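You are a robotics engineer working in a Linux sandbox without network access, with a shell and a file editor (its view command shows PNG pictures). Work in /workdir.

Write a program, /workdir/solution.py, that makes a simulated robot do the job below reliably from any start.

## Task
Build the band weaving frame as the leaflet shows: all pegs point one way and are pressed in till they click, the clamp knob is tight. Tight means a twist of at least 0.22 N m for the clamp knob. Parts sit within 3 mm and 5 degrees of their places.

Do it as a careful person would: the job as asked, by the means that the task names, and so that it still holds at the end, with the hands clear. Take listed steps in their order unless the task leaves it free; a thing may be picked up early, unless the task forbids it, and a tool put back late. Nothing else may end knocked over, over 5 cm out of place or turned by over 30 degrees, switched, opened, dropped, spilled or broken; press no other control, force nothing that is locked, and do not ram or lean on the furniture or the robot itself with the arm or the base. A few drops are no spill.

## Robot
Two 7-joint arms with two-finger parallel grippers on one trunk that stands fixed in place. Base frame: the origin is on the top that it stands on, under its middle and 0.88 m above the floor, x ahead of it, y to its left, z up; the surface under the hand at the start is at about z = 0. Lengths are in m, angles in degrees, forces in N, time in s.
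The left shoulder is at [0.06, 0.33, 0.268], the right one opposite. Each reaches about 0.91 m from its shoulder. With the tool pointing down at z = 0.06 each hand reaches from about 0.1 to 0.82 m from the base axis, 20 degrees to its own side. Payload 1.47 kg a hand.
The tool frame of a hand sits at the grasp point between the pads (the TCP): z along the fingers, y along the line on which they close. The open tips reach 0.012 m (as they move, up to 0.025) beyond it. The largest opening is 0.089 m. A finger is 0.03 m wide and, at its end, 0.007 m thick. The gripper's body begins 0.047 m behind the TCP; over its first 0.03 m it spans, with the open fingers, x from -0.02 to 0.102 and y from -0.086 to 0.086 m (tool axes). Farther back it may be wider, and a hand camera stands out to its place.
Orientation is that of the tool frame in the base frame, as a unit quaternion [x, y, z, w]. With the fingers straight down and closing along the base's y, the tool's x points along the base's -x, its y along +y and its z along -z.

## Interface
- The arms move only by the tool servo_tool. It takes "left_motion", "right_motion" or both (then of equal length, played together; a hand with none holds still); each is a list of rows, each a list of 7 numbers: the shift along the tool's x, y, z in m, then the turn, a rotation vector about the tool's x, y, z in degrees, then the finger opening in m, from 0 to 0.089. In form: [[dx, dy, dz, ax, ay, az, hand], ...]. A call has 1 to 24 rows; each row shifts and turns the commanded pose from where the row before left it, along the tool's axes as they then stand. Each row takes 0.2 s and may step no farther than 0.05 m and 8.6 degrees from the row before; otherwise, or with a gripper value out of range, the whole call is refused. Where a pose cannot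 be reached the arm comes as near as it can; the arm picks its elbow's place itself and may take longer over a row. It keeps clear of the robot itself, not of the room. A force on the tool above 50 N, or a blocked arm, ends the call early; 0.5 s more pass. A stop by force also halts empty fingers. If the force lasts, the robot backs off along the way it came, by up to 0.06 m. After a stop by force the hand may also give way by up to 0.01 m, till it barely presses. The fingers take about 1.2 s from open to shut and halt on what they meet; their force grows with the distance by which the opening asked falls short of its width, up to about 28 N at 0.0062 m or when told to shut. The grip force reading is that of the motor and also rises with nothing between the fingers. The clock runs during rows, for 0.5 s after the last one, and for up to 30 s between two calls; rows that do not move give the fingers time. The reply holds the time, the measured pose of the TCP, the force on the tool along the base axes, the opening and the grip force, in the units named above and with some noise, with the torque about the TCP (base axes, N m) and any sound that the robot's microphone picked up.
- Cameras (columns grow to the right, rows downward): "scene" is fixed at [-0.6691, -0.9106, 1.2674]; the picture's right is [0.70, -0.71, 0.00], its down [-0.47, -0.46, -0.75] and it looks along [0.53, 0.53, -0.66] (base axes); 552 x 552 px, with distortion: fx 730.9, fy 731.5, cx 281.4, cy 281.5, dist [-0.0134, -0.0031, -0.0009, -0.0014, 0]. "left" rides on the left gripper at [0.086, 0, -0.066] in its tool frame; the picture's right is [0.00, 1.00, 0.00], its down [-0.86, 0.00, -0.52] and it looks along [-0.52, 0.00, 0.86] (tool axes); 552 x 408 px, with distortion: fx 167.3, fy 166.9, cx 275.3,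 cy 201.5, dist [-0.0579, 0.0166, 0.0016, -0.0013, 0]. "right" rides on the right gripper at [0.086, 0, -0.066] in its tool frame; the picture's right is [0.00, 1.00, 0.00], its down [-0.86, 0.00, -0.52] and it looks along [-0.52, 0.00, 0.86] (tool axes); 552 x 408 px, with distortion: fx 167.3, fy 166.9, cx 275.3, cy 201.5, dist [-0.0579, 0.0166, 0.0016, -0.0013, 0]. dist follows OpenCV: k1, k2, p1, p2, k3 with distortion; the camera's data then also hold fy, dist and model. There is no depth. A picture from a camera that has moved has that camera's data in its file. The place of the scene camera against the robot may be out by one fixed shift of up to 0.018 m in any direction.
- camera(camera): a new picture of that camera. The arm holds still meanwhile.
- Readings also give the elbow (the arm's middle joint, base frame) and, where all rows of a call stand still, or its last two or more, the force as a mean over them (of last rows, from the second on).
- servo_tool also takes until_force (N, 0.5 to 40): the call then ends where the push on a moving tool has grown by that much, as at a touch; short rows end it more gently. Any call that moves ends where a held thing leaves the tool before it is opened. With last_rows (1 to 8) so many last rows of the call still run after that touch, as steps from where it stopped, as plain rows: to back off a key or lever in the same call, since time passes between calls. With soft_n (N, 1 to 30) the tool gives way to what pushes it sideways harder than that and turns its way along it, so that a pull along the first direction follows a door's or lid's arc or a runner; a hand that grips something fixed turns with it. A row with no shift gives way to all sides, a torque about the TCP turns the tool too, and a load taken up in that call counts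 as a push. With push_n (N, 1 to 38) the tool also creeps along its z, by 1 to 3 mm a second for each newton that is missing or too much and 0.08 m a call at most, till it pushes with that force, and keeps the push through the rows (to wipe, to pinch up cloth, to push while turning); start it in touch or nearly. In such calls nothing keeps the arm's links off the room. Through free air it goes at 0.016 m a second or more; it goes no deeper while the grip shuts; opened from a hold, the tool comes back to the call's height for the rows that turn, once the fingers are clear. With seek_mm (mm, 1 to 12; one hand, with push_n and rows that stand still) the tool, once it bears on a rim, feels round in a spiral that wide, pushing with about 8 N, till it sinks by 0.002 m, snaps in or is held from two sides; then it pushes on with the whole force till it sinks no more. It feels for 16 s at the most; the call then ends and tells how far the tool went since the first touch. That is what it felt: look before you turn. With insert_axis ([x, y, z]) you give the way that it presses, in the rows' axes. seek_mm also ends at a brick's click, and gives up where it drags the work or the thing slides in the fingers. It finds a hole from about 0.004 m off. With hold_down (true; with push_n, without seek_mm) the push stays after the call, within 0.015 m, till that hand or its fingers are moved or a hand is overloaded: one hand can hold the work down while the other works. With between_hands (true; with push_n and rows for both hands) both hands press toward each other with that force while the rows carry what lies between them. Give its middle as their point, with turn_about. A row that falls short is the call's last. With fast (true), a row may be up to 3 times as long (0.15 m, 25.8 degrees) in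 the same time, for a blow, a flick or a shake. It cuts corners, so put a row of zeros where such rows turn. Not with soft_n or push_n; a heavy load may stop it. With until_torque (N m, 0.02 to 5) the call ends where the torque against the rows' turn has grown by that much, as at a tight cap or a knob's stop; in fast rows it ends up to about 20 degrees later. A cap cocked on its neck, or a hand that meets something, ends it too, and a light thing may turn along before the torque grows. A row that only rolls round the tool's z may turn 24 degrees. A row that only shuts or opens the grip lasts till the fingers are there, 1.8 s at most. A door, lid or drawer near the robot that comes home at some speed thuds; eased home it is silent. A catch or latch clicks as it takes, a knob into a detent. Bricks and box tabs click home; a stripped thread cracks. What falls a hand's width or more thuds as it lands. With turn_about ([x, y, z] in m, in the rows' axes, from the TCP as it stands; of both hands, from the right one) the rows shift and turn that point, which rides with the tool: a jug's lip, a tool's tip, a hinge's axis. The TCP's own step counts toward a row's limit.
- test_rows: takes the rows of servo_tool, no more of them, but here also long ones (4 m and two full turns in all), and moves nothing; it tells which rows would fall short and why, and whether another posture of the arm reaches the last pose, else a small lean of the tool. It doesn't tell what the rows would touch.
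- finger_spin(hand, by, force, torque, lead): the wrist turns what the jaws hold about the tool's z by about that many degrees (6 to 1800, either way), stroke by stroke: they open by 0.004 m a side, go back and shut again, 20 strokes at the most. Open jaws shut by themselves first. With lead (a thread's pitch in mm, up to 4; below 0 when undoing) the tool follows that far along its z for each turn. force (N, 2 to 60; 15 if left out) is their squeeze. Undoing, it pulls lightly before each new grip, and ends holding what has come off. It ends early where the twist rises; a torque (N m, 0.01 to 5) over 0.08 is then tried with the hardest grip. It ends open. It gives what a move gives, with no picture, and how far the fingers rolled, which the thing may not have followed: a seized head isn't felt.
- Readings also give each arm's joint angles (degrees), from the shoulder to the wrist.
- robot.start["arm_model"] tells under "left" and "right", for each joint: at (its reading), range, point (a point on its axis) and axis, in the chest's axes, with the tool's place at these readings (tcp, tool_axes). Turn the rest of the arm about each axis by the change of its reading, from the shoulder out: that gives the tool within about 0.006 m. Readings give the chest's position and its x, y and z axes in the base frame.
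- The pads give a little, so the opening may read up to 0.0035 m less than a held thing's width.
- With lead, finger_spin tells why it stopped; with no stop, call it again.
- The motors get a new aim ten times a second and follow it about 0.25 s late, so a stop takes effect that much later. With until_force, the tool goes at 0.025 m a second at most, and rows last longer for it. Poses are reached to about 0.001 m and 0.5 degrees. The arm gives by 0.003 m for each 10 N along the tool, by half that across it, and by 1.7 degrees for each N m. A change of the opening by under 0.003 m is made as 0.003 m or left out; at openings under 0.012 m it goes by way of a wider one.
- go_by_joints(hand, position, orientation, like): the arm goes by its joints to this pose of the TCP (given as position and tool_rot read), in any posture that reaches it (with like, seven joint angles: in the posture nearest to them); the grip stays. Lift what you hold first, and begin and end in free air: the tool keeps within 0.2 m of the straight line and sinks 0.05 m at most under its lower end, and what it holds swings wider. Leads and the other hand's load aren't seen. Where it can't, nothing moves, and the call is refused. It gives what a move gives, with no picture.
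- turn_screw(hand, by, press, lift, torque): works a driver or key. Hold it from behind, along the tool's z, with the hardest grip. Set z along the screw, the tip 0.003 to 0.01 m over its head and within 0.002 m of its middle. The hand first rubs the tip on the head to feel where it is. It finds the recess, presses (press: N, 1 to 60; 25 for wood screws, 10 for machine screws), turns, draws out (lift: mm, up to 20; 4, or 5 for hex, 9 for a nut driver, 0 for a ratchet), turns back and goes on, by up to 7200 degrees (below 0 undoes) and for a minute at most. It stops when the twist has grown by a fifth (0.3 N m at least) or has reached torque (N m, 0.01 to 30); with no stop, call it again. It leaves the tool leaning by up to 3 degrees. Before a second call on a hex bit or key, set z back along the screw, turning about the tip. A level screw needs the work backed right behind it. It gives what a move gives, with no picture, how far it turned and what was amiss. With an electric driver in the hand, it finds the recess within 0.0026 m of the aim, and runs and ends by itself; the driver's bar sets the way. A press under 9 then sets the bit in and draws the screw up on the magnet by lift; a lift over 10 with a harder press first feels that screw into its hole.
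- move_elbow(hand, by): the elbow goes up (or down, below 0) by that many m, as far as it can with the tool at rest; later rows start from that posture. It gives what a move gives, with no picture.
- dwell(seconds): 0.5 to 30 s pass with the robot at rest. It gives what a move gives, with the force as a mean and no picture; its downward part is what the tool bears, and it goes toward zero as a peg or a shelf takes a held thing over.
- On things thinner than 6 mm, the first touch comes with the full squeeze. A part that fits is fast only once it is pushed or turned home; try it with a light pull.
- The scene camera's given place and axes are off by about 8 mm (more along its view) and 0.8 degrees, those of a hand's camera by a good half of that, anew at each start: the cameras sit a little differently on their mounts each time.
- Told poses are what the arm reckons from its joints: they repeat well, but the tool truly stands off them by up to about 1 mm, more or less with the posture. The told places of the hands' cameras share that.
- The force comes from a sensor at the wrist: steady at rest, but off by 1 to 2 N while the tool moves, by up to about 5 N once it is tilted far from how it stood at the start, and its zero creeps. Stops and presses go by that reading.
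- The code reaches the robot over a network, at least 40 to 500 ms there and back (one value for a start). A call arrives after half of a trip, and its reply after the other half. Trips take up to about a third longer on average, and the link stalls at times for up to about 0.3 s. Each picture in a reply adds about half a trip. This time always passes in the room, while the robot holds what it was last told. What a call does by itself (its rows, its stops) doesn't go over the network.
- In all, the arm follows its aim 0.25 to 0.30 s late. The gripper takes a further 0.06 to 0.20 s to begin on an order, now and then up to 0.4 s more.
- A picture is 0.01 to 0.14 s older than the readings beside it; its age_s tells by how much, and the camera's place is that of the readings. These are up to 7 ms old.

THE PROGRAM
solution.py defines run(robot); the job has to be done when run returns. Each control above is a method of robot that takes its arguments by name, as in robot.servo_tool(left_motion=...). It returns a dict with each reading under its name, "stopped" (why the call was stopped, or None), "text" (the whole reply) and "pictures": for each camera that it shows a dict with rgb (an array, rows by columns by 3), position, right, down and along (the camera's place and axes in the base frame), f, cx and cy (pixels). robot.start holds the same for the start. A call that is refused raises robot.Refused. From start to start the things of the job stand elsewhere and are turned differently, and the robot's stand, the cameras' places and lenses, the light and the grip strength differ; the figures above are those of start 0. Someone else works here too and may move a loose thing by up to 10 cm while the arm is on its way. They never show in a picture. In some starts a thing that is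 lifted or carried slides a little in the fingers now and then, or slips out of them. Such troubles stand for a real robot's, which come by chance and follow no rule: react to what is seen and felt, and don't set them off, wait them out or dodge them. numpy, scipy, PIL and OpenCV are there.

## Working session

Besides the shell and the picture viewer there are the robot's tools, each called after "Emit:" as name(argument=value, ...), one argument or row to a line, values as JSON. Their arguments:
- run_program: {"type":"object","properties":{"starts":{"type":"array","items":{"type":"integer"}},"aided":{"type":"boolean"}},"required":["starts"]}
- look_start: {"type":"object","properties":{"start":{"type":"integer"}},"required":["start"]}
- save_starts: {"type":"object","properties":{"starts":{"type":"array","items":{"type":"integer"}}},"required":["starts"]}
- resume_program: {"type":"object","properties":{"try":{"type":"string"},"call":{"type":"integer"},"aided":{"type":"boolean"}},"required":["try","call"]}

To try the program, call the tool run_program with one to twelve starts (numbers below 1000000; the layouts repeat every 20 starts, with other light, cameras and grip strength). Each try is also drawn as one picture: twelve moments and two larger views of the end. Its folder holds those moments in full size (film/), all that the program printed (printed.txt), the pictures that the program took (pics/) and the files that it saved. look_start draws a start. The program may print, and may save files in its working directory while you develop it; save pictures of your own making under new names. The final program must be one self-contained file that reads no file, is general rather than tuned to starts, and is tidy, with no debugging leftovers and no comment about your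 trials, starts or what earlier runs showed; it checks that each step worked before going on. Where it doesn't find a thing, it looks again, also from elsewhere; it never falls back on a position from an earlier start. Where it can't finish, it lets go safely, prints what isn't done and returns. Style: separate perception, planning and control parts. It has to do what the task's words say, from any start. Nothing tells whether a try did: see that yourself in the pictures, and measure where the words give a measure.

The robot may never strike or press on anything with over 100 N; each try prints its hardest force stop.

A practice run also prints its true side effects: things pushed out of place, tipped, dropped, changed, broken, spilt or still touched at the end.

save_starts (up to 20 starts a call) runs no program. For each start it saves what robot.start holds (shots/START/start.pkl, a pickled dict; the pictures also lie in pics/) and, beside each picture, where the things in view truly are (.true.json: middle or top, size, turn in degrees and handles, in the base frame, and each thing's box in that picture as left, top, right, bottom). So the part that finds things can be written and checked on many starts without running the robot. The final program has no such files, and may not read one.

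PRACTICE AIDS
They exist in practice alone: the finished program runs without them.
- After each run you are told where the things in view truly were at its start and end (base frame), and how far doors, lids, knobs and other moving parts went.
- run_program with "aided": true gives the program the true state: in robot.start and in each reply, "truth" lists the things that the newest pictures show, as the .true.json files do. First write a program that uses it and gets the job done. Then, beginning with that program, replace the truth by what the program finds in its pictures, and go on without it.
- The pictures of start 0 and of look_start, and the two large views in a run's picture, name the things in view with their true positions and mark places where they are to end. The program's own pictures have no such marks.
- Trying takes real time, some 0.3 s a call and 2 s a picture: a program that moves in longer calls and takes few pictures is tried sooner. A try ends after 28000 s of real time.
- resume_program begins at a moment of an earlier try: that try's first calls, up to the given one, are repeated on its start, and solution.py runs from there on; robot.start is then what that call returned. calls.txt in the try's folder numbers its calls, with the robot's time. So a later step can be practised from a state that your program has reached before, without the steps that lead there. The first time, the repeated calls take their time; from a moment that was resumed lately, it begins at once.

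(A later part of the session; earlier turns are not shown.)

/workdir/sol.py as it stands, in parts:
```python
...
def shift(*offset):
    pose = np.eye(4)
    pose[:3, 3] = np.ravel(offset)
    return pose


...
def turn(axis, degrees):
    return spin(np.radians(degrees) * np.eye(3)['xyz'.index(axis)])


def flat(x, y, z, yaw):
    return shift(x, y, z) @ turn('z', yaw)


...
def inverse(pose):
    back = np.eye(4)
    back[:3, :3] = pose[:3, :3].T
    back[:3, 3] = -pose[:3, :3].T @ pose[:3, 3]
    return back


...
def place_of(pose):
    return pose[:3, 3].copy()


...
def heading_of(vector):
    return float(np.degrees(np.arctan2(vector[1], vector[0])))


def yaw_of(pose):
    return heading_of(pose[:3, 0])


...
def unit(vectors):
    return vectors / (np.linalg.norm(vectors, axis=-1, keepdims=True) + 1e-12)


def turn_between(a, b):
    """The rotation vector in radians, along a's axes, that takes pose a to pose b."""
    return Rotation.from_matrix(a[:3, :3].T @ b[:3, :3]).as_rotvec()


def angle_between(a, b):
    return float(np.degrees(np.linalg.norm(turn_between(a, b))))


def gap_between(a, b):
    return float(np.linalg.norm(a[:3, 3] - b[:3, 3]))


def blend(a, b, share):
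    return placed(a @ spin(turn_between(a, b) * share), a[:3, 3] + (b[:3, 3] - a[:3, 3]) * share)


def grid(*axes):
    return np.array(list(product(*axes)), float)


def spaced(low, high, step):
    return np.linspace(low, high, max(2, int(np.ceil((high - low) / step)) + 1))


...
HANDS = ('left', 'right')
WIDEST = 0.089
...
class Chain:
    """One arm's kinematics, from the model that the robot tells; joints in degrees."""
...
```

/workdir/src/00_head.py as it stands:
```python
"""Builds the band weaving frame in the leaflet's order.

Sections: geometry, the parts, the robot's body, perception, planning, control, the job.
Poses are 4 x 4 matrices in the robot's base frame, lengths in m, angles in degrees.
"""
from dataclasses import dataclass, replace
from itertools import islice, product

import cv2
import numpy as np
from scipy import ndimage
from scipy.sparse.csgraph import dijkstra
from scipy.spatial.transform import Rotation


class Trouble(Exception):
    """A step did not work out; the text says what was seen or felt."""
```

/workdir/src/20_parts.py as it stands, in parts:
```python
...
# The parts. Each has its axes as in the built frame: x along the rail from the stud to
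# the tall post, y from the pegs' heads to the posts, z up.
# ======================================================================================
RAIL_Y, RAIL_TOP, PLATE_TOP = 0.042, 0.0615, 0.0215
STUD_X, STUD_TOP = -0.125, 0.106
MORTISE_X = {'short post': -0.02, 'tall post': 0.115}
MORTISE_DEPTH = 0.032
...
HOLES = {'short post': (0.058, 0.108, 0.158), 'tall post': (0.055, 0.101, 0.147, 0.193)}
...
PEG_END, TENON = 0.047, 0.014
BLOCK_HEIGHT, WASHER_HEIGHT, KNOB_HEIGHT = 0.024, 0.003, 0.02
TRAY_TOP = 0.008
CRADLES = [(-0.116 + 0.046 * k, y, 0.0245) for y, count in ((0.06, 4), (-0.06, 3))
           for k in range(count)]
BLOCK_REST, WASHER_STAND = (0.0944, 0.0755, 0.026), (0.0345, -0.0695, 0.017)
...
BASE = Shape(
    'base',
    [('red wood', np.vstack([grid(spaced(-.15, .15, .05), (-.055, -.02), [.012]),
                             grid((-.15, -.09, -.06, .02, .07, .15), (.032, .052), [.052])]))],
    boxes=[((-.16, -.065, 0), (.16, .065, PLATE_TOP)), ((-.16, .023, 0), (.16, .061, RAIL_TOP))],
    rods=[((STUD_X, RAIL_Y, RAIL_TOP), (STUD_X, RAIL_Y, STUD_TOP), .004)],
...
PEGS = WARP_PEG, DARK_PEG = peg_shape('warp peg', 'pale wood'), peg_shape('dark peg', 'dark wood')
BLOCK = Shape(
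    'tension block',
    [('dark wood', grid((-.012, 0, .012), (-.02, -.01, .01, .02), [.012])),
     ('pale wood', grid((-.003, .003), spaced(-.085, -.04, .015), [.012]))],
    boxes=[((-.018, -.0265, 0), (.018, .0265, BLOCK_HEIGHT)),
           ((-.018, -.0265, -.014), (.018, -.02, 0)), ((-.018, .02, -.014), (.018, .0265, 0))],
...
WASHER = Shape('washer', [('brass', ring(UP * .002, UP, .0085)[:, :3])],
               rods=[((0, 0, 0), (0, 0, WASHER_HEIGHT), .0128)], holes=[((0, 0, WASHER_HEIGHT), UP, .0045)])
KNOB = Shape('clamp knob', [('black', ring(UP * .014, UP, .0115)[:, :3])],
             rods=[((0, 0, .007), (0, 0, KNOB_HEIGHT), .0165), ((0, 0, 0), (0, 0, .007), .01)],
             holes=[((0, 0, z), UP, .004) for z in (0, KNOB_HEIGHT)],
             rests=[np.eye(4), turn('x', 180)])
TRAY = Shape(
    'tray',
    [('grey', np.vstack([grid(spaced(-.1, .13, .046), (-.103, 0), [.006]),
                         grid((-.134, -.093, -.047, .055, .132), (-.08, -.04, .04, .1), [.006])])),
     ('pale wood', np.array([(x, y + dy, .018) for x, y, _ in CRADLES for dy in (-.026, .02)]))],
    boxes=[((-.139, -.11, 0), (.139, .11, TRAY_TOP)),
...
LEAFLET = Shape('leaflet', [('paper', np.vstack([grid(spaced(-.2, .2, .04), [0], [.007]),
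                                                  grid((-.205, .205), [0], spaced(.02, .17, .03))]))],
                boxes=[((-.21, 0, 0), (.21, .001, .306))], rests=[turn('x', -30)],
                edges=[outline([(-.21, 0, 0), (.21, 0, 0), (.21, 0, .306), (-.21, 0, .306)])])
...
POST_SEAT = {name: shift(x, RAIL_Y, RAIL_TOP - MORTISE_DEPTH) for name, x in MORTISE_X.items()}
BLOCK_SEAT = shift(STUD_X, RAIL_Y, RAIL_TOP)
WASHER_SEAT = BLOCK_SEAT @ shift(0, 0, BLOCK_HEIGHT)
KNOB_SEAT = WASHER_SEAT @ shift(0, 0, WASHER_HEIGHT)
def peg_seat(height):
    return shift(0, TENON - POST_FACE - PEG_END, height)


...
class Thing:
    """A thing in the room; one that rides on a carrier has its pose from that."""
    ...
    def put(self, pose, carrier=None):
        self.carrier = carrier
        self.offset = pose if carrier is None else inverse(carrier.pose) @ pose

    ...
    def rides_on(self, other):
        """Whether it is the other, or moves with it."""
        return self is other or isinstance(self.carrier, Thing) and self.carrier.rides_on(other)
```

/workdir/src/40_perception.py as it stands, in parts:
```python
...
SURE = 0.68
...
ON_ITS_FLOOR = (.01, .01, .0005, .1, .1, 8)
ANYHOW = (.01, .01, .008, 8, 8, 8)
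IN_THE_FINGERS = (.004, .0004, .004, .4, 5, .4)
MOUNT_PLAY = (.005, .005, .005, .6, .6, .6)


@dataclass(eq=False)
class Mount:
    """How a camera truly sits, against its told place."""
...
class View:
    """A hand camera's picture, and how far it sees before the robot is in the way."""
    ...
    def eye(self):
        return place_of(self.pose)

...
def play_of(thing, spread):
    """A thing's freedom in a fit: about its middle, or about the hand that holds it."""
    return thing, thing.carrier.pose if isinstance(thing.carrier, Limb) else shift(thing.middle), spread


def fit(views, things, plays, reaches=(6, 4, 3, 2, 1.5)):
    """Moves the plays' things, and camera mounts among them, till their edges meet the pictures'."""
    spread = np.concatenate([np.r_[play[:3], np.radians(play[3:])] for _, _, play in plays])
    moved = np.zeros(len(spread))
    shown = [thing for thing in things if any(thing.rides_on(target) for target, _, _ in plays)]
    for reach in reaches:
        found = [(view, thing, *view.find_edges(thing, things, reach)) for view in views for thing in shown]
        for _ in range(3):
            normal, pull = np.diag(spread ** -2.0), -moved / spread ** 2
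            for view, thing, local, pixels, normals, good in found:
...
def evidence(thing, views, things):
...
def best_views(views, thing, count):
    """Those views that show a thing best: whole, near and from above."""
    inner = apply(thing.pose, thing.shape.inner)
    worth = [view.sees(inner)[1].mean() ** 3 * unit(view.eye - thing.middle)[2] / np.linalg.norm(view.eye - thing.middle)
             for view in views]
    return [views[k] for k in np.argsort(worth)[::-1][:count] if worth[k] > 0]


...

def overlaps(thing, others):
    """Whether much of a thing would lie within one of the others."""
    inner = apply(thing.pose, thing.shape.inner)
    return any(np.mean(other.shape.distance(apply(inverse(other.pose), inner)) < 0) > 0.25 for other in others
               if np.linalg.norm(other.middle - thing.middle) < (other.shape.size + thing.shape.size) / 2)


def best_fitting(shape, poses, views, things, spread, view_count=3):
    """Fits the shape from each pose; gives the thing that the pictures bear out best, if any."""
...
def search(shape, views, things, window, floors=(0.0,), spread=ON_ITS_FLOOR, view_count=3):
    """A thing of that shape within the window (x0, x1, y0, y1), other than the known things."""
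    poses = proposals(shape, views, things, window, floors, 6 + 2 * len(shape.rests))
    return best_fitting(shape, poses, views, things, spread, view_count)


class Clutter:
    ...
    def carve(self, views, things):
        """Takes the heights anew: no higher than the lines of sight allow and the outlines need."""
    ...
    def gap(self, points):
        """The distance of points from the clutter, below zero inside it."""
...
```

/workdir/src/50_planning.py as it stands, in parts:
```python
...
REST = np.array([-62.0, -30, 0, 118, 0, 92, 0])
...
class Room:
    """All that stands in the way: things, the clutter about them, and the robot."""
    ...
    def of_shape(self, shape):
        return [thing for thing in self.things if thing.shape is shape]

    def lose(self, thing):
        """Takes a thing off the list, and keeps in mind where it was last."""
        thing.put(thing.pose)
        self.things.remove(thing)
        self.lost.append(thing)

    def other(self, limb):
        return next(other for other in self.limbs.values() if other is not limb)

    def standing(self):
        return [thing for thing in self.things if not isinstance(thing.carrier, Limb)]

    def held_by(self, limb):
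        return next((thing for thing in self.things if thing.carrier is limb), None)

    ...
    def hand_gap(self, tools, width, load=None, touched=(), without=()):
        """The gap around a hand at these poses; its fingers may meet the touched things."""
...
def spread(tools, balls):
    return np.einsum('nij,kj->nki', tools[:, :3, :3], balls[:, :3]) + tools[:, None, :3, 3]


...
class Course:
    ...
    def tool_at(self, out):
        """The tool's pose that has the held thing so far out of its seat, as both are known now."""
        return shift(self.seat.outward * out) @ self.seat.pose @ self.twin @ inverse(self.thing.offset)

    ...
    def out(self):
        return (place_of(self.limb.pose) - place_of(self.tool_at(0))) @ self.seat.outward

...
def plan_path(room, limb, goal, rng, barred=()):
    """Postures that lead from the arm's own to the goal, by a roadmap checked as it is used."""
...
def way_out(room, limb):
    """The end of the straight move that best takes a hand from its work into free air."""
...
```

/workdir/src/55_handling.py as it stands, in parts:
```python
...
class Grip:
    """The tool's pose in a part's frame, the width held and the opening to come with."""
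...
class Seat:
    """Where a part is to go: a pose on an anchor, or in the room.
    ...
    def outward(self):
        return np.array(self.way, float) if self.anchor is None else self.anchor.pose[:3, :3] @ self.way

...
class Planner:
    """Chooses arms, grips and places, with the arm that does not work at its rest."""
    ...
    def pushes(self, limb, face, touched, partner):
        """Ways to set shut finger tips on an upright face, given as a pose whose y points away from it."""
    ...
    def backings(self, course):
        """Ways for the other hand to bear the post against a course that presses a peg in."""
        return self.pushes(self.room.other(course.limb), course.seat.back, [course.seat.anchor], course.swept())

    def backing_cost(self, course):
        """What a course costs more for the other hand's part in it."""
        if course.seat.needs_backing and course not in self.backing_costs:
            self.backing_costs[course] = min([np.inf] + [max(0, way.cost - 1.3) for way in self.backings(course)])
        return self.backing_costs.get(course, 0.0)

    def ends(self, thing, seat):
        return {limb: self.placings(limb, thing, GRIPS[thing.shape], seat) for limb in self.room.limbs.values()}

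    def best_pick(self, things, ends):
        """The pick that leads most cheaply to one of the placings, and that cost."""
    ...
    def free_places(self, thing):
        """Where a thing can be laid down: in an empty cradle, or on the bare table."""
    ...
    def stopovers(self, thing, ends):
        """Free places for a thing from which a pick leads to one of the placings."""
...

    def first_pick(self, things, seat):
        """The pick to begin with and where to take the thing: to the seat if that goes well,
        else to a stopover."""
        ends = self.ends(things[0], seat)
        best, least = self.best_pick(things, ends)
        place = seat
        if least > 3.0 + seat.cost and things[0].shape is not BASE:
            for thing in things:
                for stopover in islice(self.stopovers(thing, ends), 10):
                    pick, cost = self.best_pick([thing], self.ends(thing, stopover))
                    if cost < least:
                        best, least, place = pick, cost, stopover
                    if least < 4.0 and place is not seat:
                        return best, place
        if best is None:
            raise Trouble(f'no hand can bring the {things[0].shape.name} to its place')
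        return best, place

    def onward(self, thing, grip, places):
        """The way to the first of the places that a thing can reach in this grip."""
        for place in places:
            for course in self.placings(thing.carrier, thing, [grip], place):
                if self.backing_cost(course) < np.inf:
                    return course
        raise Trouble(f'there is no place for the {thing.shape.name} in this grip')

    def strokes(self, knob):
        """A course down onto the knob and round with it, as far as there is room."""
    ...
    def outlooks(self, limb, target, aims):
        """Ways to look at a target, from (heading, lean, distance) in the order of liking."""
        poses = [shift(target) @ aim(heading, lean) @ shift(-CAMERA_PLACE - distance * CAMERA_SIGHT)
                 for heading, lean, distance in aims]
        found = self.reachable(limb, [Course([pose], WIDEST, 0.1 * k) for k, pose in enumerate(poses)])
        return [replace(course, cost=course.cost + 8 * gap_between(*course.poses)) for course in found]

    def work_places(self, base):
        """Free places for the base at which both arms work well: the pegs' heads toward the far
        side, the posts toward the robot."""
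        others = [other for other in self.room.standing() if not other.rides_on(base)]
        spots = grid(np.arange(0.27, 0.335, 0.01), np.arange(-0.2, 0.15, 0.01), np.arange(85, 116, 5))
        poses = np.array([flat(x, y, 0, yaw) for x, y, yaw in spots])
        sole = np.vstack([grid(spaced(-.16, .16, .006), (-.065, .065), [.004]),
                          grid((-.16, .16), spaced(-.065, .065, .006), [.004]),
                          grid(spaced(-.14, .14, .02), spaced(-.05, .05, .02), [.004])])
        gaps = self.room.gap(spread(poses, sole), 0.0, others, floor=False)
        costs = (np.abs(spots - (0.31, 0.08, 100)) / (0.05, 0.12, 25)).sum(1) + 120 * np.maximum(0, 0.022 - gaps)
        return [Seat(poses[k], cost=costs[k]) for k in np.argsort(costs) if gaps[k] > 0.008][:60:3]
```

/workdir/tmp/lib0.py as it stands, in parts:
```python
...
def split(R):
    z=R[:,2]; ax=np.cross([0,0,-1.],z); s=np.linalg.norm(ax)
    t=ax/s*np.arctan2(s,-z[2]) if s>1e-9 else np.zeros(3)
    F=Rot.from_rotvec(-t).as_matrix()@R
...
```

```bash
cd /workdir; python3 - <<'EOF'
p='src/55_handling.py';s=open(p).read()
s=s.replace('''        sole = np.vstack([grid(spaced(-.16, .16, .006), (-.065, .065), [.004]),
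                          grid((-.16, .16), spaced(-.065, .065, .006), [.004]),
                          grid(spaced(-.14, .14, .02), spaced(-.05, .05, .02), [.004])])
        gaps = self.room.gap(spread(poses, sole), 0.0, others, floor=False)
''','''        sole = np.vstack([grid(spaced(-.16, .16, .008), (-.065, .065), (.004, .022, .04)),
                          grid((-.16, .16), spaced(-.065, .065, .008), (.004, .022, .04)),
                          grid(spaced(-.14, .14, .02), spaced(-.05, .05, .02), [.012])])
        gaps = self.room.gap(spread(poses, sole), 0.0, others, floor=False)
''')
open(p,'w').write(s)

p='src/40_perception.py';s=open(p).read()
s=s.replace('''IN_THE_FINGERS = (.004, .0004, .004, .4, 5, .4)
''','''IN_THE_FINGERS = (.004, .0004, .004, .4, 5, .4)
IN_ITS_MORTISE = (.0003, .0003, .001, 0.7, 0.7, 0.4)
ON_ITS_SEAT = (.003, .003, .003, 2, 2, 2)
''')
s=s.replace('''    """A thing's freedom in a fit: about its middle, or about the hand that holds it."""
    return thing, thing.carrier.pose if isinstance(thing.carrier, Limb) else shift(thing.middle), spread
''','''    """A thing's freedom in a fit: about its middle, its seat or the hand that holds it."""
    if thing.carrier is None:
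        return thing, shift(thing.middle), spread
    return thing, thing.pose if isinstance(thing.carrier, Thing) else thing.carrier.pose, spread
''')
open(p,'w').write(s)
EOF
cat > src/60_control.py <<'EOF'


# ======================================================================================
# Control: moving the arms
# ======================================================================================

class Arm(Limb):
    """An arm with its newest readings and the opening last asked of its fingers."""

    def __init__(self, start, hand):
        super().__init__(Chain(start, hand), None, None, None)
        self.read(start)
        self.opening = self.width

    def read(self, reply):
        hand = self.hand
        self.joints = np.array(reply[f'{hand}_joint angles'], float)
        self.width = float(np.clip(reply[f'{hand}_width'], 0, WIDEST))
        self.pose = shift(reply[f'{hand}_position'])
        self.pose[:3, :3] = Rotation.from_quat(reply[f'{hand}_tool_rot']).as_matrix()
        self.force = np.array(reply.get(f'{hand}_mean force', reply[f'{hand}_ft_force']), float)
        self.torque = np.array(reply[f'{hand}_wrist_torque'], float)

    def row(self, move=(0, 0, 0), twist=(0, 0, 0)):
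        return [float(value) for value in (*move, *twist, self.opening)]

    def row_along(self, move):
        """A row that shifts the hand by a vector in the base's axes."""
        return self.row(self.pose[:3, :3].T @ move)

    def rows_to(self, goal, step, turn_step=6.0):
        count = int(max(gap_between(self.pose, goal) / step, angle_between(self.pose, goal) / turn_step)) + 1
        poses = [blend(self.pose, goal, k / count) for k in range(count + 1)]
        return [self.row(a[:3, :3].T @ (b[:3, 3] - a[:3, 3]), np.degrees(turn_between(a, b)))
                for a, b in zip(poses, poses[1:])]


class Control:
    """Moves the arms and keeps the room's picture of them up to date."""

    def __init__(self, robot):
        self.robot = robot
        self.arms = {hand: Arm(robot.start, hand) for hand in HANDS}
        self.room = Room(self.arms)
        self.rng = np.random.default_rng(0)
        self.stopped, self.heard = None, ''

    def call(self, name, **arguments):
        reply = getattr(self.robot, name)(**arguments)
        for arm in self.arms.values():
            arm.read(reply)
        self.stopped = reply['stopped']
        self.heard += ' '.join(text for text in reply['text'].split('\n') if text.startswith('heard'))
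        for arm in self.arms.values():
            held = self.room.held_by(arm)
            if held is not None and (arm.width < 0.008 or f'({arm.hand} hand): the held thing left' in str(self.stopped)):
                self.room.lose(held)
                raise Trouble(f'the {held.shape.name} slipped out of the {arm.hand} hand')
        return reply

    def servo(self, motions, **options):
        """Plays rows, given by arm; True if they all ran."""
        length = max(map(len, motions.values()))
        motions = {f'{arm.hand}_motion': rows + [arm.row()] * (length - len(rows))
                   for arm, rows in motions.items()}
        for first in range(0, length, 24):
            try:
                self.call('servo_tool', **{name: rows[first:first + 24] for name, rows in motions.items()}, **options)
            except self.robot.Refused as refusal:
                raise Trouble(f'a move was refused: {refusal}') from None
            if self.stopped:
                return False
        return True

    def rest(self, arm):
        self.servo({arm: [arm.row()] * 3})

    def fingers(self, arm, opening):
        if abs(opening - arm.opening) > 0.002:
            arm.opening = opening
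            self.rest(arm)

    def move(self, arm, goal, within=0.003, step=0.012):
        """Straight to a pose through free air."""
        for _ in range(4):
            if gap_between(arm.pose, goal) < within and angle_between(arm.pose, goal) < 0.25 + 300 * within:
                return
            if not self.servo({arm: arm.rows_to(goal, step) + [arm.row()]}):
                raise Trouble(f'the {arm.hand} hand was stopped: {self.stopped}')
        if gap_between(arm.pose, goal) > within + 0.002:
            raise Trouble(f'the {arm.hand} hand does not get to its pose')

    def feel(self, arm, goal, force, step=0.003):
        """Straight toward a pose till it is there or the hand bears on something with about that force."""
        way = unit(place_of(goal) - place_of(arm.pose))
        free, borne = arm.force, 0.0
        for _ in range(4):
            before = arm.pose
            if self.servo({arm: arm.rows_to(goal, step) + [arm.row()]}, until_force=float(force - borne)):
                return
            self.rest(arm)
            borne = max(0.0, (free - arm.force) @ way)
            if borne > 0.6 * force or gap_between(before, arm.pose) < 0.0008:
                return

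    def withdraw(self, arm):
        """Gently out into free air, unless the hand is there."""
        goal = way_out(self.room, arm)
        if goal is not None:
            self.feel(arm, goal, 15, 0.005)

    def park(self, arm):
        if abs(arm.joints - REST).max() > 15:
            self.withdraw(arm)
            self.travel(arm, REST)

    def approach(self, course, alone=True):
        """To the hover pose of a course, with the fingers ready and the other arm out of the way."""
        arm, room = course.limb, self.room
        if alone:
            self.park(room.other(arm))
        self.withdraw(arm)
        empty = room.held_by(arm) is None
        if empty and room.hand_gap(arm.pose[None], course.width)[0] > 0.008:
            self.fingers(arm, course.width)
        self.travel(arm, course.joints[0])
        if empty:
            self.fingers(arm, course.width)

    def travel(self, arm, goal):
        """By the joints to a posture, round everything that is known."""
        barred = []
        for _ in range(6):
            for posture in plan_path(self.room, arm, goal, self.rng, barred):
                refused = self.swing(arm, posture)
                if refused is not None:
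                    break
            else:
                return
            if abs(refused - goal).max() < 10:
                break
            barred.append(refused)
        raise Trouble(f'the {arm.hand} arm is refused its way')

    def swing(self, arm, goal):
        """Along a straight line of the joints; gives the posture that was refused, if any."""
        start = arm.joints
        count = int(abs((goal - start) * (1, 1, 1, 1, 1, 1, 0.6)).max() / 35) + 1
        for posture in np.linspace(start, goal, count + 1)[1:]:
            pose = arm.chain.pose(posture)
            try:
                self.call('go_by_joints', hand=arm.hand, position=pose[:3, 3].tolist(), like=posture.tolist(),
                          orientation=Rotation.from_matrix(pose[:3, :3]).as_quat().tolist())
            except self.robot.Refused:
                return posture
            if self.stopped:
                raise Trouble(f'the {arm.hand} arm was stopped: {self.stopped}')
        return None
EOF
cat > src/65_scout.py <<'EOF'


# ======================================================================================
# Control: looking about
# ======================================================================================

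BENCH = (0.1, 0.45, -0.6, 0.65)
BEHIND_THE_BENCH = (0.35, 0.7, -0.45, 0.45)
STOCK = {BASE: 1, LEAFLET: 1, TRAY: 1, POSTS['tall post']: 1, POSTS['short post']: 1,
         BLOCK: 1, KNOB: 1, DARK_PEG: 1, WARP_PEG: 6, WASHER: 1}
LARGE = list(STOCK)[:5]


def aims_about(heading, lean, distance):
    """An aim, and others like it for where an arm cannot take that one."""
    return [(heading + aside, lean * share, distance * farther) for farther in (1, 1.2)
            for aside in (0, 18, -18, 40, -40) for share in (1, 0.5)]


class Scout:
    """Takes the hand cameras where they are needed, and keeps track of where things are."""

    def __init__(self, control, planner):
        self.control, self.planner, self.room = control, planner, control.room
        self.mounts = {arm: Mount(np.eye(4)) for arm in control.arms.values()}
        self.calibrated = False

    def look(self, arm):
        picture = self.control.call('camera', camera=arm.hand)['pictures'][arm.hand]
        return View(picture, self.mounts[arm], arm, self.room.limbs)

    def look_at(self, target, aim_wanted, arms=None):
        """A list with one view of the target, or an empty one if no free hand can take it."""
        courses = [course for arm in arms or self.mounts if self.room.held_by(arm) is None
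                   for course in self.planner.outlooks(arm, target, aims_about(*aim_wanted))]
        if not courses:
            return []
        course = min(courses, key=lambda way: way.cost + abs(way.joints[0] - way.limb.joints)[:4].max() / 300)
        self.control.approach(course)
        return [self.look(course.limb)]

    def overview(self, heading=0):
        views = [view for y in (-0.36, -0.05) for view in self.look_at((0.27, y, 0), (heading, -11, 0.43))]
        views += self.look_at((0.48, 0.05, 0.1), (heading / 3, -40, 0.42))
        return views + [view for y in (0.18, 0.48) for view in self.look_at((0.27, y, 0), (heading, -11, 0.43))]

    def calibrate(self, views):
        """Looks at the base from all round and learns from it how the cameras truly sit."""
        base, = self.room.of_shape(BASE)
        self.room.clutter.carve(views, self.room.things)
        close = [view for arm in self.mounts for wanted in ((-75, -11, .21), (0, 20, .24), (0, -30, .2), (75, -11, .21))
                 for view in self.look_at(base.middle * (1, 1, 0.6), wanted, [arm])]
        for mount in self.mounts.values():
            mount.offset = np.eye(4)
        fit(close, [base], [play_of(base, (.01, .01, .001, .2, .2, 3)), *self.mount_plays()],
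            (12, 9, 7, 5, 4, 3, 2, 1.5, 1.5))
        if min([0.0] * (len(close) < 5) + [evidence(base, [view], [base]).agreement for view in close]) < 0.5:
            raise Trouble('the pictures of the base do not agree')
        return close

    def mount_plays(self):
        return [(mount, None, MOUNT_PLAY) for mount in self.mounts.values()]

    def survey(self):
        """Finds every loose thing anew: from high up, then from near, then all over the bench."""
        room = self.room
        views = self.overview()
        for heading in (60, -60):
            if self.take_stock([BASE], views):
                views += self.overview(heading)
        if not room.of_shape(BASE) and self.take_stock([BASE], views):
            raise Trouble('the base is not to be seen')
        seen = []
        if not self.calibrated:
            views += self.calibrate(views)
            seen = [room.of_shape(BASE)[0].middle]
        self.take_stock(LARGE, views)
        for thing in room.lost + room.standing():
            spot = thing.middle * (1, 1, 0)
            if thing.carrier is None and thing.shape is not LEAFLET and all(
                    np.linalg.norm((spot - other)[:2]) > 0.15 for other in seen):
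                seen.append(spot)
                views += self.look_at(spot, (0, -11, 0.25)) + self.look_at(spot, (-60 * np.sign(spot[1]), -11, 0.2))
        missing = self.take_stock(STOCK, views)
        last = room.lost[-1].middle if room.lost else np.array([0.28, 0.2, 0])
        for spot in sorted(grid((0.2, 0.37), np.arange(-0.45, 0.6, 0.2), [0]), key=lambda at: np.linalg.norm(at - last)):
            if set(missing) - {LEAFLET}:
                views += self.look_at(spot, (self.control.rng.uniform(-80, 80), -11, 0.23))
                missing = self.take_stock(missing, views, around=spot)
        if not self.calibrated:
            plays = [play_of(thing, (.003, .003, .001, .3, .3, 2)) for thing in room.things if thing.shape is not LEAFLET]
            fit(views, room.things, plays + self.mount_plays(), (3, 2, 1.5))
            room.clutter.carve(views, room.things)
            self.calibrated = True
        for shape in set(missing) - {LEAFLET}:
            raise Trouble(f'a {shape.name} is not to be seen')

    def take_stock(self, shapes, views, around=None):
        """Finds the things of these shapes where they were, or elsewhere; gives the shapes that lack some."""
        room = self.room
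        for shape in shapes:
            for thing in room.of_shape(shape) if around is None else []:
                if thing.carrier is None and not self.confirm(thing, best_views(views, thing, 3), self.spread_of(shape)):
                    room.lose(thing)
            while len(room.of_shape(shape)) < STOCK[shape]:
                lost = [thing for thing in room.lost if thing.shape is shape]
                found = self.find(shape, views, [thing.middle for thing in lost] if around is None else [around],
                                  around is None)
                if found is None:
                    break
                if lost:
                    room.lost.remove(lost[0])
                    lost[0].put(found.pose)
                room.things.append(lost[0] if lost else found)
        return [shape for shape in shapes if len(room.of_shape(shape)) < STOCK[shape]]

    @staticmethod
    def spread_of(shape):
        return ON_ITS_FLOOR if shape in (BASE, LEAFLET, TRAY) else ANYHOW

    def find(self, shape, views, spots, anywhere):
        """A thing of that shape: in a seat made for it, about the spots, or anywhere on the bench."""
        things = [thing for thing in self.room.standing() if not any(map(thing.rides_on, self.room.lost))]
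        poses = [pose for pose in likely_poses(shape, things) if not overlaps(Thing(shape, pose), things)]
        found = best_fitting(shape, poses, views, things, self.spread_of(shape))
        windows = [(x - .14, x + .14, y - .14, y + .14) for x, y, _ in spots]
        windows += [BEHIND_THE_BENCH if shape is LEAFLET else BENCH] * anywhere
        floors = (0.0,) if shape in (BASE, LEAFLET, TRAY) else (0.0, TRAY_TOP + 0.002, PLATE_TOP)
        for window in windows:
            found = found or search(shape, views, things, window, floors, self.spread_of(shape),
                                    3 if self.calibrated or shape is not BASE else 1)
        return found

    def confirm(self, thing, views, spread):
        """Refits a loose thing; False, with the thing left as it was, unless the views bear it out."""
        things, was = self.room.standing(), thing.offset
        if not self.calibrated and thing.shape is BASE:
            views = views[:1]
        if views:
            fit(views, things, [play_of(thing, spread)])
            if evidence(thing, views, things).agreement > SURE:
                return True
        thing.offset = was
        return False

    def refit(self, anchor, views, plays=()):
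        """Refits the frame or the tray that an anchor belongs to, together with the other plays."""
        things = self.room.things
        root = next(thing for thing in things if anchor.rides_on(thing) and thing.carrier is None)
        root.put(flat(*root.pose[:2, 3], 0, yaw_of(root.pose)))
        plays = [play_of(root, (.004, .004, .001, .15, .15, 2)), *plays]
        for name, seat in POST_SEAT.items():
            for post in self.room.of_shape(POSTS[name]):
                if post.carrier is root and all(post is not play[0] for play in plays):
                    post.offset = seat
                    plays.append(play_of(post, IN_ITS_MORTISE))
        fit(views, things, plays, (8, 6, 4, 3, 2, 1.5))
        seen = evidence(root, views, things)
        if seen.sought > 20 and seen.agreement < 0.5:
            raise Trouble(f'the {root.shape.name} is not where it was')

    def sight(self, course):
        """Places a held part, and what it goes to, by the holding hand's camera."""
        thing, views, things = course.thing, [self.look(course.limb)], self.room.things
        was = thing.offset
        if course.seat.anchor is None:
            fit(views, things, [play_of(thing, IN_THE_FINGERS)])
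        else:
            self.refit(course.seat.anchor, views, [play_of(thing, IN_THE_FINGERS)])
        best, seen = thing.offset, evidence(thing, views, things)
        if seen.agreement < SURE:
            best, most = was, 0.0
            for across, along, tilt in product((-0.008, 0, 0.008), (0, 0.008), (-24, -12, 0, 12, 24)):
                thing.offset = shift(across, 0, along) @ turn('y', tilt) @ was
                fit(views, things, [play_of(thing, IN_THE_FINGERS)])
                seen = evidence(thing, views, things)
                if seen.agreement > SURE and seen.weight > most:
                    best, most = thing.offset, seen.weight
        thing.offset = best

    def in_place(self, thing, arm=None):
        """Whether a part is seen to sit on the frame as it is meant to; looks from more sides while in doubt."""
        seat, things = thing.offset, self.room.things
        views = [] if arm is None else [self.look(arm)]
        side = heading_of(-thing.carrier.pose[:3, 1])
        for heading in (None, side, side + 100, side - 100):
            if heading is not None:
                views += self.look_at(thing.middle, (heading, 20, 0.2))
            if views:
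                self.refit(thing.carrier, views, [play_of(thing, ON_ITS_SEAT)])
                off, seen = thing.offset, evidence(thing, views, things)
                thing.offset = seat
                if seen.agreement > SURE and gap_between(off, seat) < 0.0025 and angle_between(off, seat) < 4:
                    return True
        return False
EOF
python3 - <<'EOF'
p='/workdir/src/40_perception.py';s=open(p).read()
s=s.replace('''def overlaps(thing, others):''','''def likely_poses(shape, things):
    """Where the tray keeps a part of that shape, and where the frame takes it."""
    seats = {TRAY: {BLOCK: [shift(BLOCK_REST)], WASHER: [shift(WASHER_STAND)],
                    **dict.fromkeys(PEGS, [shift(cradle) for cradle in CRADLES])},
             BASE: {BLOCK: [BLOCK_SEAT], WASHER: [WASHER_SEAT], KNOB: [shift(0, 0, THREAD) @ KNOB_SEAT],
                    **{POSTS[name]: [seat] for name, seat in POST_SEAT.items()}},
             **{POSTS[name]: dict.fromkeys(PEGS, [peg_seat(height) for height in HOLES[name]]) for name in POSTS}}
    return [thing.pose @ seat for thing in things for seat in seats.get(thing.shape, {}).get(shape, [])]


def overlaps(thing, others):''')
open(p,'w').write(s)
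p='/workdir/src/20_parts.py';s=open(p).read()
s=s.replace("TRAY_TOP = 0.008\n","THREAD, PITCH = 0.0065, 0.0011\nTRAY_TOP = 0.008\n")
open(p,'w').write(s)
EOF
cat > src/68_fitter.py <<'EOF'


# ======================================================================================
# Control: taking parts up and putting them in
# ======================================================================================

# Where to feel for a hole that is not found at once, across the way in.
PROBES = [(0, 0)] + [radius * np.array([np.cos(angle), np.sin(angle)]) for radius, count in ((.0012, 6), (.0025, 10))
                     for angle in np.arange(count) * 2 * np.pi / count]
HARDEST_PRESS = 41.0
KNOB_TWIST = 0.34


class Fitter:
    """The hands' work on the parts."""

    def __init__(self, control, planner, scout):
        self.control, self.planner, self.scout, self.room = control, planner, scout, control.room

    def pick(self, course):
        """Takes a thing up, after a last look at it."""
        control, arm, thing, grip = self.control, course.limb, course.thing, course.grip
        control.approach(course)
        control.move(arm, course.poses[1])
        if not self.scout.confirm(thing, [self.scout.look(arm)], ON_ITS_FLOOR):
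            raise Trouble(f'the {thing.shape.name} is not where it was')
        goal = thing.pose @ course.twin @ grip.pose
        if gap_between(goal, course.poses[-1]) > 0.008 or angle_between(goal, course.poses[-1]) > 8:
            raise Trouble(f'the {thing.shape.name} has shifted')
        control.move(arm, shift(0, 0, 0.04) @ goal, 0.001)
        control.feel(arm, goal, 6)
        if gap_between(arm.pose, goal) > 0.004:
            raise Trouble(f'the hand meets something on its way to the {thing.shape.name}')
        control.fingers(arm, 0.0)
        if not -0.0036 < arm.width - grip.width < 0.002:
            width = arm.width
            control.fingers(arm, grip.opening)
            raise Trouble(f'the fingers shut to {width * 1000:.0f} mm, which is not the {thing.shape.name}')
        miss = (inverse(arm.pose) @ goal)[:3, 3] * (1, 0, 1)
        thing.put(arm.pose @ shift(miss) @ inverse(grip.pose), arm)
        control.move(arm, shift(0, 0, 0.02) @ arm.pose, step=0.005)
        control.move(arm, course.poses[0])

    def grip_on(self, thing):
        width = thing.carrier.width
        return Grip(inverse(thing.offset), width, width + (0.026 if thing.shape is BASE else 0.016))

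    def bring(self, things, seat):
        """Brings one of the things before the seat, by way of a stopover if need be; gives its course."""
        for _ in range(6):
            thing = next((thing for thing in things if isinstance(thing.carrier, Limb)), None)
            places = [seat]
            if thing is None:
                pick, place = self.planner.first_pick(things, seat)
                self.pick(pick)
                thing, places = pick.thing, [place, seat]
            course = self.planner.onward(thing, self.grip_on(thing), chain(places, self.planner.elsewhere(thing, seat)))
            self.control.approach(course)
            if self.line_up(course):
                if course.seat is seat:
                    return course
                self.lay_down(course)
                things = [thing]
        raise Trouble(f'the {things[0].shape.name} does not get to its place')

    def line_up(self, course):
        """Sets a held part right before its seat; False if it has slid so far that the course is void."""
        arm, seat = course.limb, course.seat
        for _ in range(3):
            self.scout.sight(course)
            planned, now = course.poses[-1], course.tool_at(seat.short)
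            if gap_between(planned, now) > 0.008 or angle_between(planned, now) > 4:
                return False
            lead = course.tool_at(seat.entry + 0.012)
            near = gap_between(arm.pose, lead) < 0.01 and angle_between(arm.pose, lead) < 2
            self.control.move(arm, lead, 0.001)
            if near:
                break
        return True

    def slide_in(self, course, force=6.0):
        """Feels a held part into its seat."""
        control, arm, seat = self.control, course.limb, course.seat
        across = np.linalg.svd(seat.outward[None])[2][1:]
        for probe in PROBES:
            aside = shift(probe @ across)
            control.move(arm, aside @ course.tool_at(seat.entry + 0.004), 0.0005)
            control.feel(arm, aside @ course.tool_at(seat.short - 0.002), force, 0.002)
            if course.out < seat.short + 0.003:
                return
        control.move(arm, course.tool_at(seat.entry + 0.018))
        raise Trouble(f'the {course.thing.shape.name} does not go into its place')

    def let_go(self, course, fixed):
        """Opens the fingers on a part in its seat; a fixed one rides on its anchor from then on."""
        course.thing.put(course.seat.pose, course.seat.anchor if fixed else None)
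        self.control.fingers(course.limb, course.grip.opening)
        self.control.withdraw(course.limb)

    def lay_down(self, course):
        self.slide_in(course)
        self.let_go(course, fixed=False)

    def fit_part(self, thing, seat):
        course = self.bring([thing], seat)
        self.slide_in(course)
        self.let_go(course, fixed=True)
        return course.limb

    def fit_peg(self, pegs, seat):
        """Starts a peg in its hole and presses it home while the other hand bears the post."""
        course = self.bring(pegs, seat)
        holder = self.set_against(self.planner.backings(course), seat.anchor)
        try:
            if not self.line_up(course):
                raise Trouble('the peg has slid in the fingers')
            self.slide_in(course, 4.0)
            clicked = self.squeeze(course.limb, holder, -seat.outward)
            self.let_go(course, fixed=clicked)
        finally:
            self.control.withdraw(holder)
        if not clicked:
            raise Trouble('the peg has not clicked')
        return course.thing, course.limb

    def push_peg_home(self, peg, seat):
        """Presses on the head of a peg that sticks loosely in its hole."""
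        head = peg.pose @ shift(0, -PEG_END, 0)
        head[:3, :3] = (seat.pose @ turn('z', 180))[:3, :3]
        ways = [way for arm in self.control.arms.values()
                for way in self.planner.pushes(arm, head, [peg], self.planner.rests[self.room.other(arm)])]
        for way in sorted(ways, key=lambda way: way.cost)[:12]:
            course = replace(way, seat=seat)
            if self.planner.backing_cost(course) < np.inf:
                break
        else:
            raise Trouble('there is no room to press the peg home')
        self.control.park(self.room.other(course.limb))
        presser = self.set_against([course], seat.anchor)
        holder = self.set_against(self.planner.backings(course), seat.anchor)
        if self.squeeze(presser, holder, -seat.outward):
            peg.put(seat.pose, seat.anchor)
        for arm in (presser, holder):
            self.control.withdraw(arm)
        if peg.carrier is None:
            raise Trouble('the peg has not clicked')
        return peg, presser

    def set_against(self, courses, post):
        """Brings shut finger tips to the end of the best of the courses, all but touching; gives their arm."""
        if not courses:
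            raise Trouble('there is no room to bear the post')
        course, was = courses[0], post.pose
        arm = course.limb
        self.control.approach(course, alone=False)
        self.control.move(arm, course.poses[1])
        self.scout.refit(post, [self.scout.look(arm)])
        self.control.feel(arm, post.pose @ inverse(was) @ course.poses[-1], 4, 0.002)
        return arm

    def squeeze(self, presser, holder, way):
        """Both hands press toward each other, the holder keeping its place, till there is a click."""
        control, arms = self.control, (presser, holder)
        control.servo({arm: [arm.row()] * 3 for arm in arms})
        free = {arm: arm.force for arm in arms}
        began = {arm: place_of(arm.pose) for arm in arms}

        def step(advances):
            rows = {}
            for arm, advance in zip(arms, advances):
                load = arm.force - free[arm]
                give = np.clip(0.0001 * (load - way * (load @ way)), -0.0005, 0.0005)
                rows[arm] = [arm.row_along(way * advance + give)] + [arm.row()] * 2
            return control.servo(rows)

        def push():
            return (free[presser] - presser.force) @ way

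        control.heard = ''
        for _ in range(45):
            pushed_back = (place_of(holder.pose) - began[holder]) @ way
            gone = (place_of(presser.pose) - began[presser]) @ way - pushed_back
            if 'snap' in control.heard or 'click' in control.heard or push() > HARDEST_PRESS or gone > 0.012:
                break
            if not step((0.0012, -np.clip(pushed_back, 0, 0.002))):
                break
        clicked = 'snap' in control.heard or 'click' in control.heard
        for _ in range(12):
            borne = (holder.force - free[holder]) @ way
            if max(push(), borne) < 2:
                break
            step((-0.0003 * np.clip(push(), 0, 10), 0.0003 * np.clip(borne, 0, 10)))
        return clicked

    def tighten(self, knob):
        """Turns the knob down stroke by stroke till it twice withstands the twist."""
        control = self.control
        course, sweep = self.planner.strokes(knob)
        arm, was = course.limb, knob.pose
        control.approach(course)
        control.move(arm, course.poses[1])
        self.scout.refit(knob, [self.scout.look(arm)])
        first = knob.pose @ inverse(was) @ course.poses[2]
        control.feel(arm, first, 6)
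        if gap_between(arm.pose, first) > 0.003:
            raise Trouble('the hand meets something on its way to the knob')
        withstood = 0
        for _ in range(4000 // sweep + 4):
            control.move(arm, first, 0.001)
            control.fingers(arm, 0.0)
            if abs(arm.width - course.grip.width) > 0.004:
                control.fingers(arm, course.width)
                raise Trouble('the knob is not between the fingers')
            roll = 4 if withstood else 12
            rows = [arm.row((0, 0, PITCH * roll / 360), (0, 0, roll))] * (sweep // roll)
            ran = control.servo({arm: rows}, until_torque=KNOB_TWIST)
            turned = (np.degrees(turn_between(first, arm.pose)[2]) + 30) % 360 - 30
            control.fingers(arm, course.width)
            withstood = 0 if ran else withstood + 1
            if withstood >= 2 and turned < 20:
                control.withdraw(arm)
                return arm
            count = int(abs(turned) / 20) + 1
            control.servo({arm: [arm.row(twist=(0, 0, -turned / count))] * count})
        raise Trouble('the knob does not get tight')
EOF
cat > src/70_job.py <<'EOF'


# ======================================================================================
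# The job
# ======================================================================================

TRIES = 6


class Job:
    """The leaflet's steps in their order, each checked and, if need be, done again."""

    def __init__(self, robot):
        self.control = Control(robot)
        self.room = self.control.room
        self.planner = Planner(self.room)
        self.scout = Scout(self.control, self.planner)
        self.fitter = Fitter(self.control, self.planner, self.scout)
        self.surveyed = False
        self.steps = [('setting the base before the robot', self.set_base)]
        self.steps += [(f'the {name}', partial(self.mount, POSTS[name], seat, MORTISE_DEPTH))
                       for name, seat in POST_SEAT.items()]
        self.steps += [(f'peg {hole + 1} of the {name}', partial(self.peg, name, hole))
                       for name in POSTS for hole in range(len(HOLES[name]))]
        self.steps += [
            ('the tension block', partial(self.mount, BLOCK, BLOCK_SEAT, STUD_TOP - RAIL_TOP)),
            ('the washer', partial(self.mount, WASHER, WASHER_SEAT, STUD_TOP - WASHER_SEAT[2, 3], 0.0095)),
            ('the clamp knob', partial(self.mount, KNOB, shift(0, 0, THREAD) @ KNOB_SEAT,
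                                       STUD_TOP - THREAD - KNOB_SEAT[2, 3])),
            ('tightening the knob', self.tighten)]

    @property
    def base(self):
        return self.room.of_shape(BASE)[0]

    def set_base(self):
        base = self.base
        places = self.planner.work_places(base)
        if base.carrier is None and (not places or any(
                gap_between(place.pose, base.pose) < 0.012 and angle_between(place.pose, base.pose) < 5
                for place in places[:3])):
            return
        for place in places:
            if base.carrier is not None or self.planner.best_pick([base], self.planner.ends(base, place))[1] < place.cost + 2:
                course = self.fitter.bring([base], place)
                self.fitter.lay_down(course)
                self.scout.refit(base, [self.scout.look(course.limb)])
                return

    def check(self, thing, arm):
        if not self.scout.in_place(thing, arm):
            thing.put(thing.pose)
            raise Trouble(f'the {thing.shape.name} is not seen in its place')

    def mount(self, shape, offset, entry, short=0.0):
        """Sets a part that only has to be slid home on the base."""
        thing, = self.room.of_shape(shape)
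        seat, arm = Seat(offset, self.base, entry, short), None
        if not isinstance(thing.carrier, Limb) and gap_between(thing.pose, seat.pose) < 0.004:
            thing.put(seat.pose, self.base)
        else:
            arm = self.fitter.fit_part(thing, seat)
        self.check(thing, arm)

    def peg(self, name, hole):
        post, = self.room.of_shape(POSTS[name])
        seat = Seat(peg_seat(HOLES[name][hole]), post, TENON, 0.003, (0, -1, 0))
        shape = DARK_PEG if (name, hole) == ('short post', 1) else WARP_PEG
        pegs = [peg for peg in self.room.of_shape(shape) if not isinstance(peg.carrier, Thing)]
        started = [peg for peg in pegs if peg.carrier is None and gap_between(peg.pose, seat.pose) < TENON]
        if any(peg.carrier is post and gap_between(peg.pose, seat.pose) < 0.004 for peg in self.room.of_shape(shape)):
            return
        peg, arm = self.fitter.push_peg_home(started[0], seat) if started else self.fitter.fit_peg(pegs, seat)
        self.check(peg, arm)

    def tighten(self):
        knob, = self.room.of_shape(KNOB)
        knob.put(self.base.pose @ shift(0, 0, THREAD) @ KNOB_SEAT, self.base)
        arm = self.fitter.tighten(knob)
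        knob.offset = KNOB_SEAT
        self.check(knob, arm)

    def attempt(self, name, step):
        """Does a step; after trouble it takes stock of the bench and begins the step again."""
        for _ in range(TRIES):
            try:
                if not self.surveyed:
                    for arm in self.control.arms.values():
                        self.control.withdraw(arm)
                    self.scout.survey()
                    self.surveyed = True
                step()
                return True
            except Trouble as trouble:
                print(f'{name}: {trouble}')
                self.surveyed = False
        return False

    def clear_hands(self):
        """Lays down whatever is still held, and takes both arms out of the way."""
        for arm in self.control.arms.values():
            try:
                thing = self.room.held_by(arm)
                if thing is not None:
                    course = self.planner.onward(thing, self.fitter.grip_on(thing), self.planner.free_places(thing))
                    self.control.approach(course)
                    self.fitter.lay_down(course)
                self.control.park(arm)
            except Trouble as trouble:
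                print(f'clearing the {arm.hand} hand: {trouble}')

    def run(self):
        while self.steps and self.attempt(*self.steps[0]):
            self.steps.pop(0)
        self.clear_hands()
        print('Not done: ' + ', '.join(name for name, _ in self.steps) + '.' if self.steps else 'The frame is built.')


def run(robot):
    Job(robot).run()
EOF
python3 - <<'EOF'
p='/workdir/src/00_head.py';s=open(p).read()
s=s.replace("from itertools import islice, product","from functools import partial\nfrom itertools import chain, islice, product")
open(p,'w').write(s)
p='/workdir/src/55_handling.py';s=open(p).read()
s=s.replace('''    def first_pick(self, things, seat):''','''    def elsewhere(self, thing, seat):
        """Where to lay down a held thing that cannot reach its seat in this grip."""
        if thing.shape is BASE:
            yield from self.work_places(thing)
        else:
            yield from islice(self.stopovers(thing, self.ends(thing, seat)), 30)
        yield from self.free_places(thing)[:60]

    def first_pick(self, things, seat):''')
open(p,'w').write(s)
EOF
grep -n "chain" src/50_planning.py | head -30
```

```text
15:    chain: Chain
22:        return self.chain.hand
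25:        centres, tool = self.chain.body(self.joints)
27:        return np.vstack([np.c_[centres[0], self.chain.radii],
84:        centres, tools = limb.chain.body(joints)
85:        links, radii = limb.chain.links, limb.chain.radii
140:    return Limb(limb.chain, np.array(joints, float), width, limb.chain.pose(joints))
143:def posture_cost(chain, joints):
145:    slack = np.minimum(joints - chain.low, chain.high - joints) - JOINT_MARGIN
153:    chain, kept = limb.chain, []
156:        span = np.linalg.norm(poses[:, :3, 3] - 0.247 * poses[:, :3, 2] - chain.shoulder, axis=1)
168:    seeds = np.array([chain.seeds(course.poses[-1]) for course in kept])
171:    joints, reached = chain.solve(poses[owner, -1], seeds.reshape(-1, 7))
176:            joints, reached = chain.solve(poses[owner, k], track[:, 0], settle=False)
184:        costs = posture_cost(chain, tracks).max(1) + 0.6 * np.maximum(0, 1 - gaps.min(1) / 0.03)
194:    chain, width, load = limb.chain, limb.width, room.load_of(limb)
197:        tools = chain.frames(joints)[:, 7] @ chain.tool
216:    raised, reached = chain.solve(np.array([shift(0, 0, rise) @ chain.pose(end) for end in ends for rise in rises]),
221:        nodes = np.vstack([raised[reached], np.clip(nodes, chain.low + 10, chain.high - 10)])
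253:        joints, reached = limb.chain.solve(poses, np.tile(limb.joints, (len(poses), 1)), settle=False)
```

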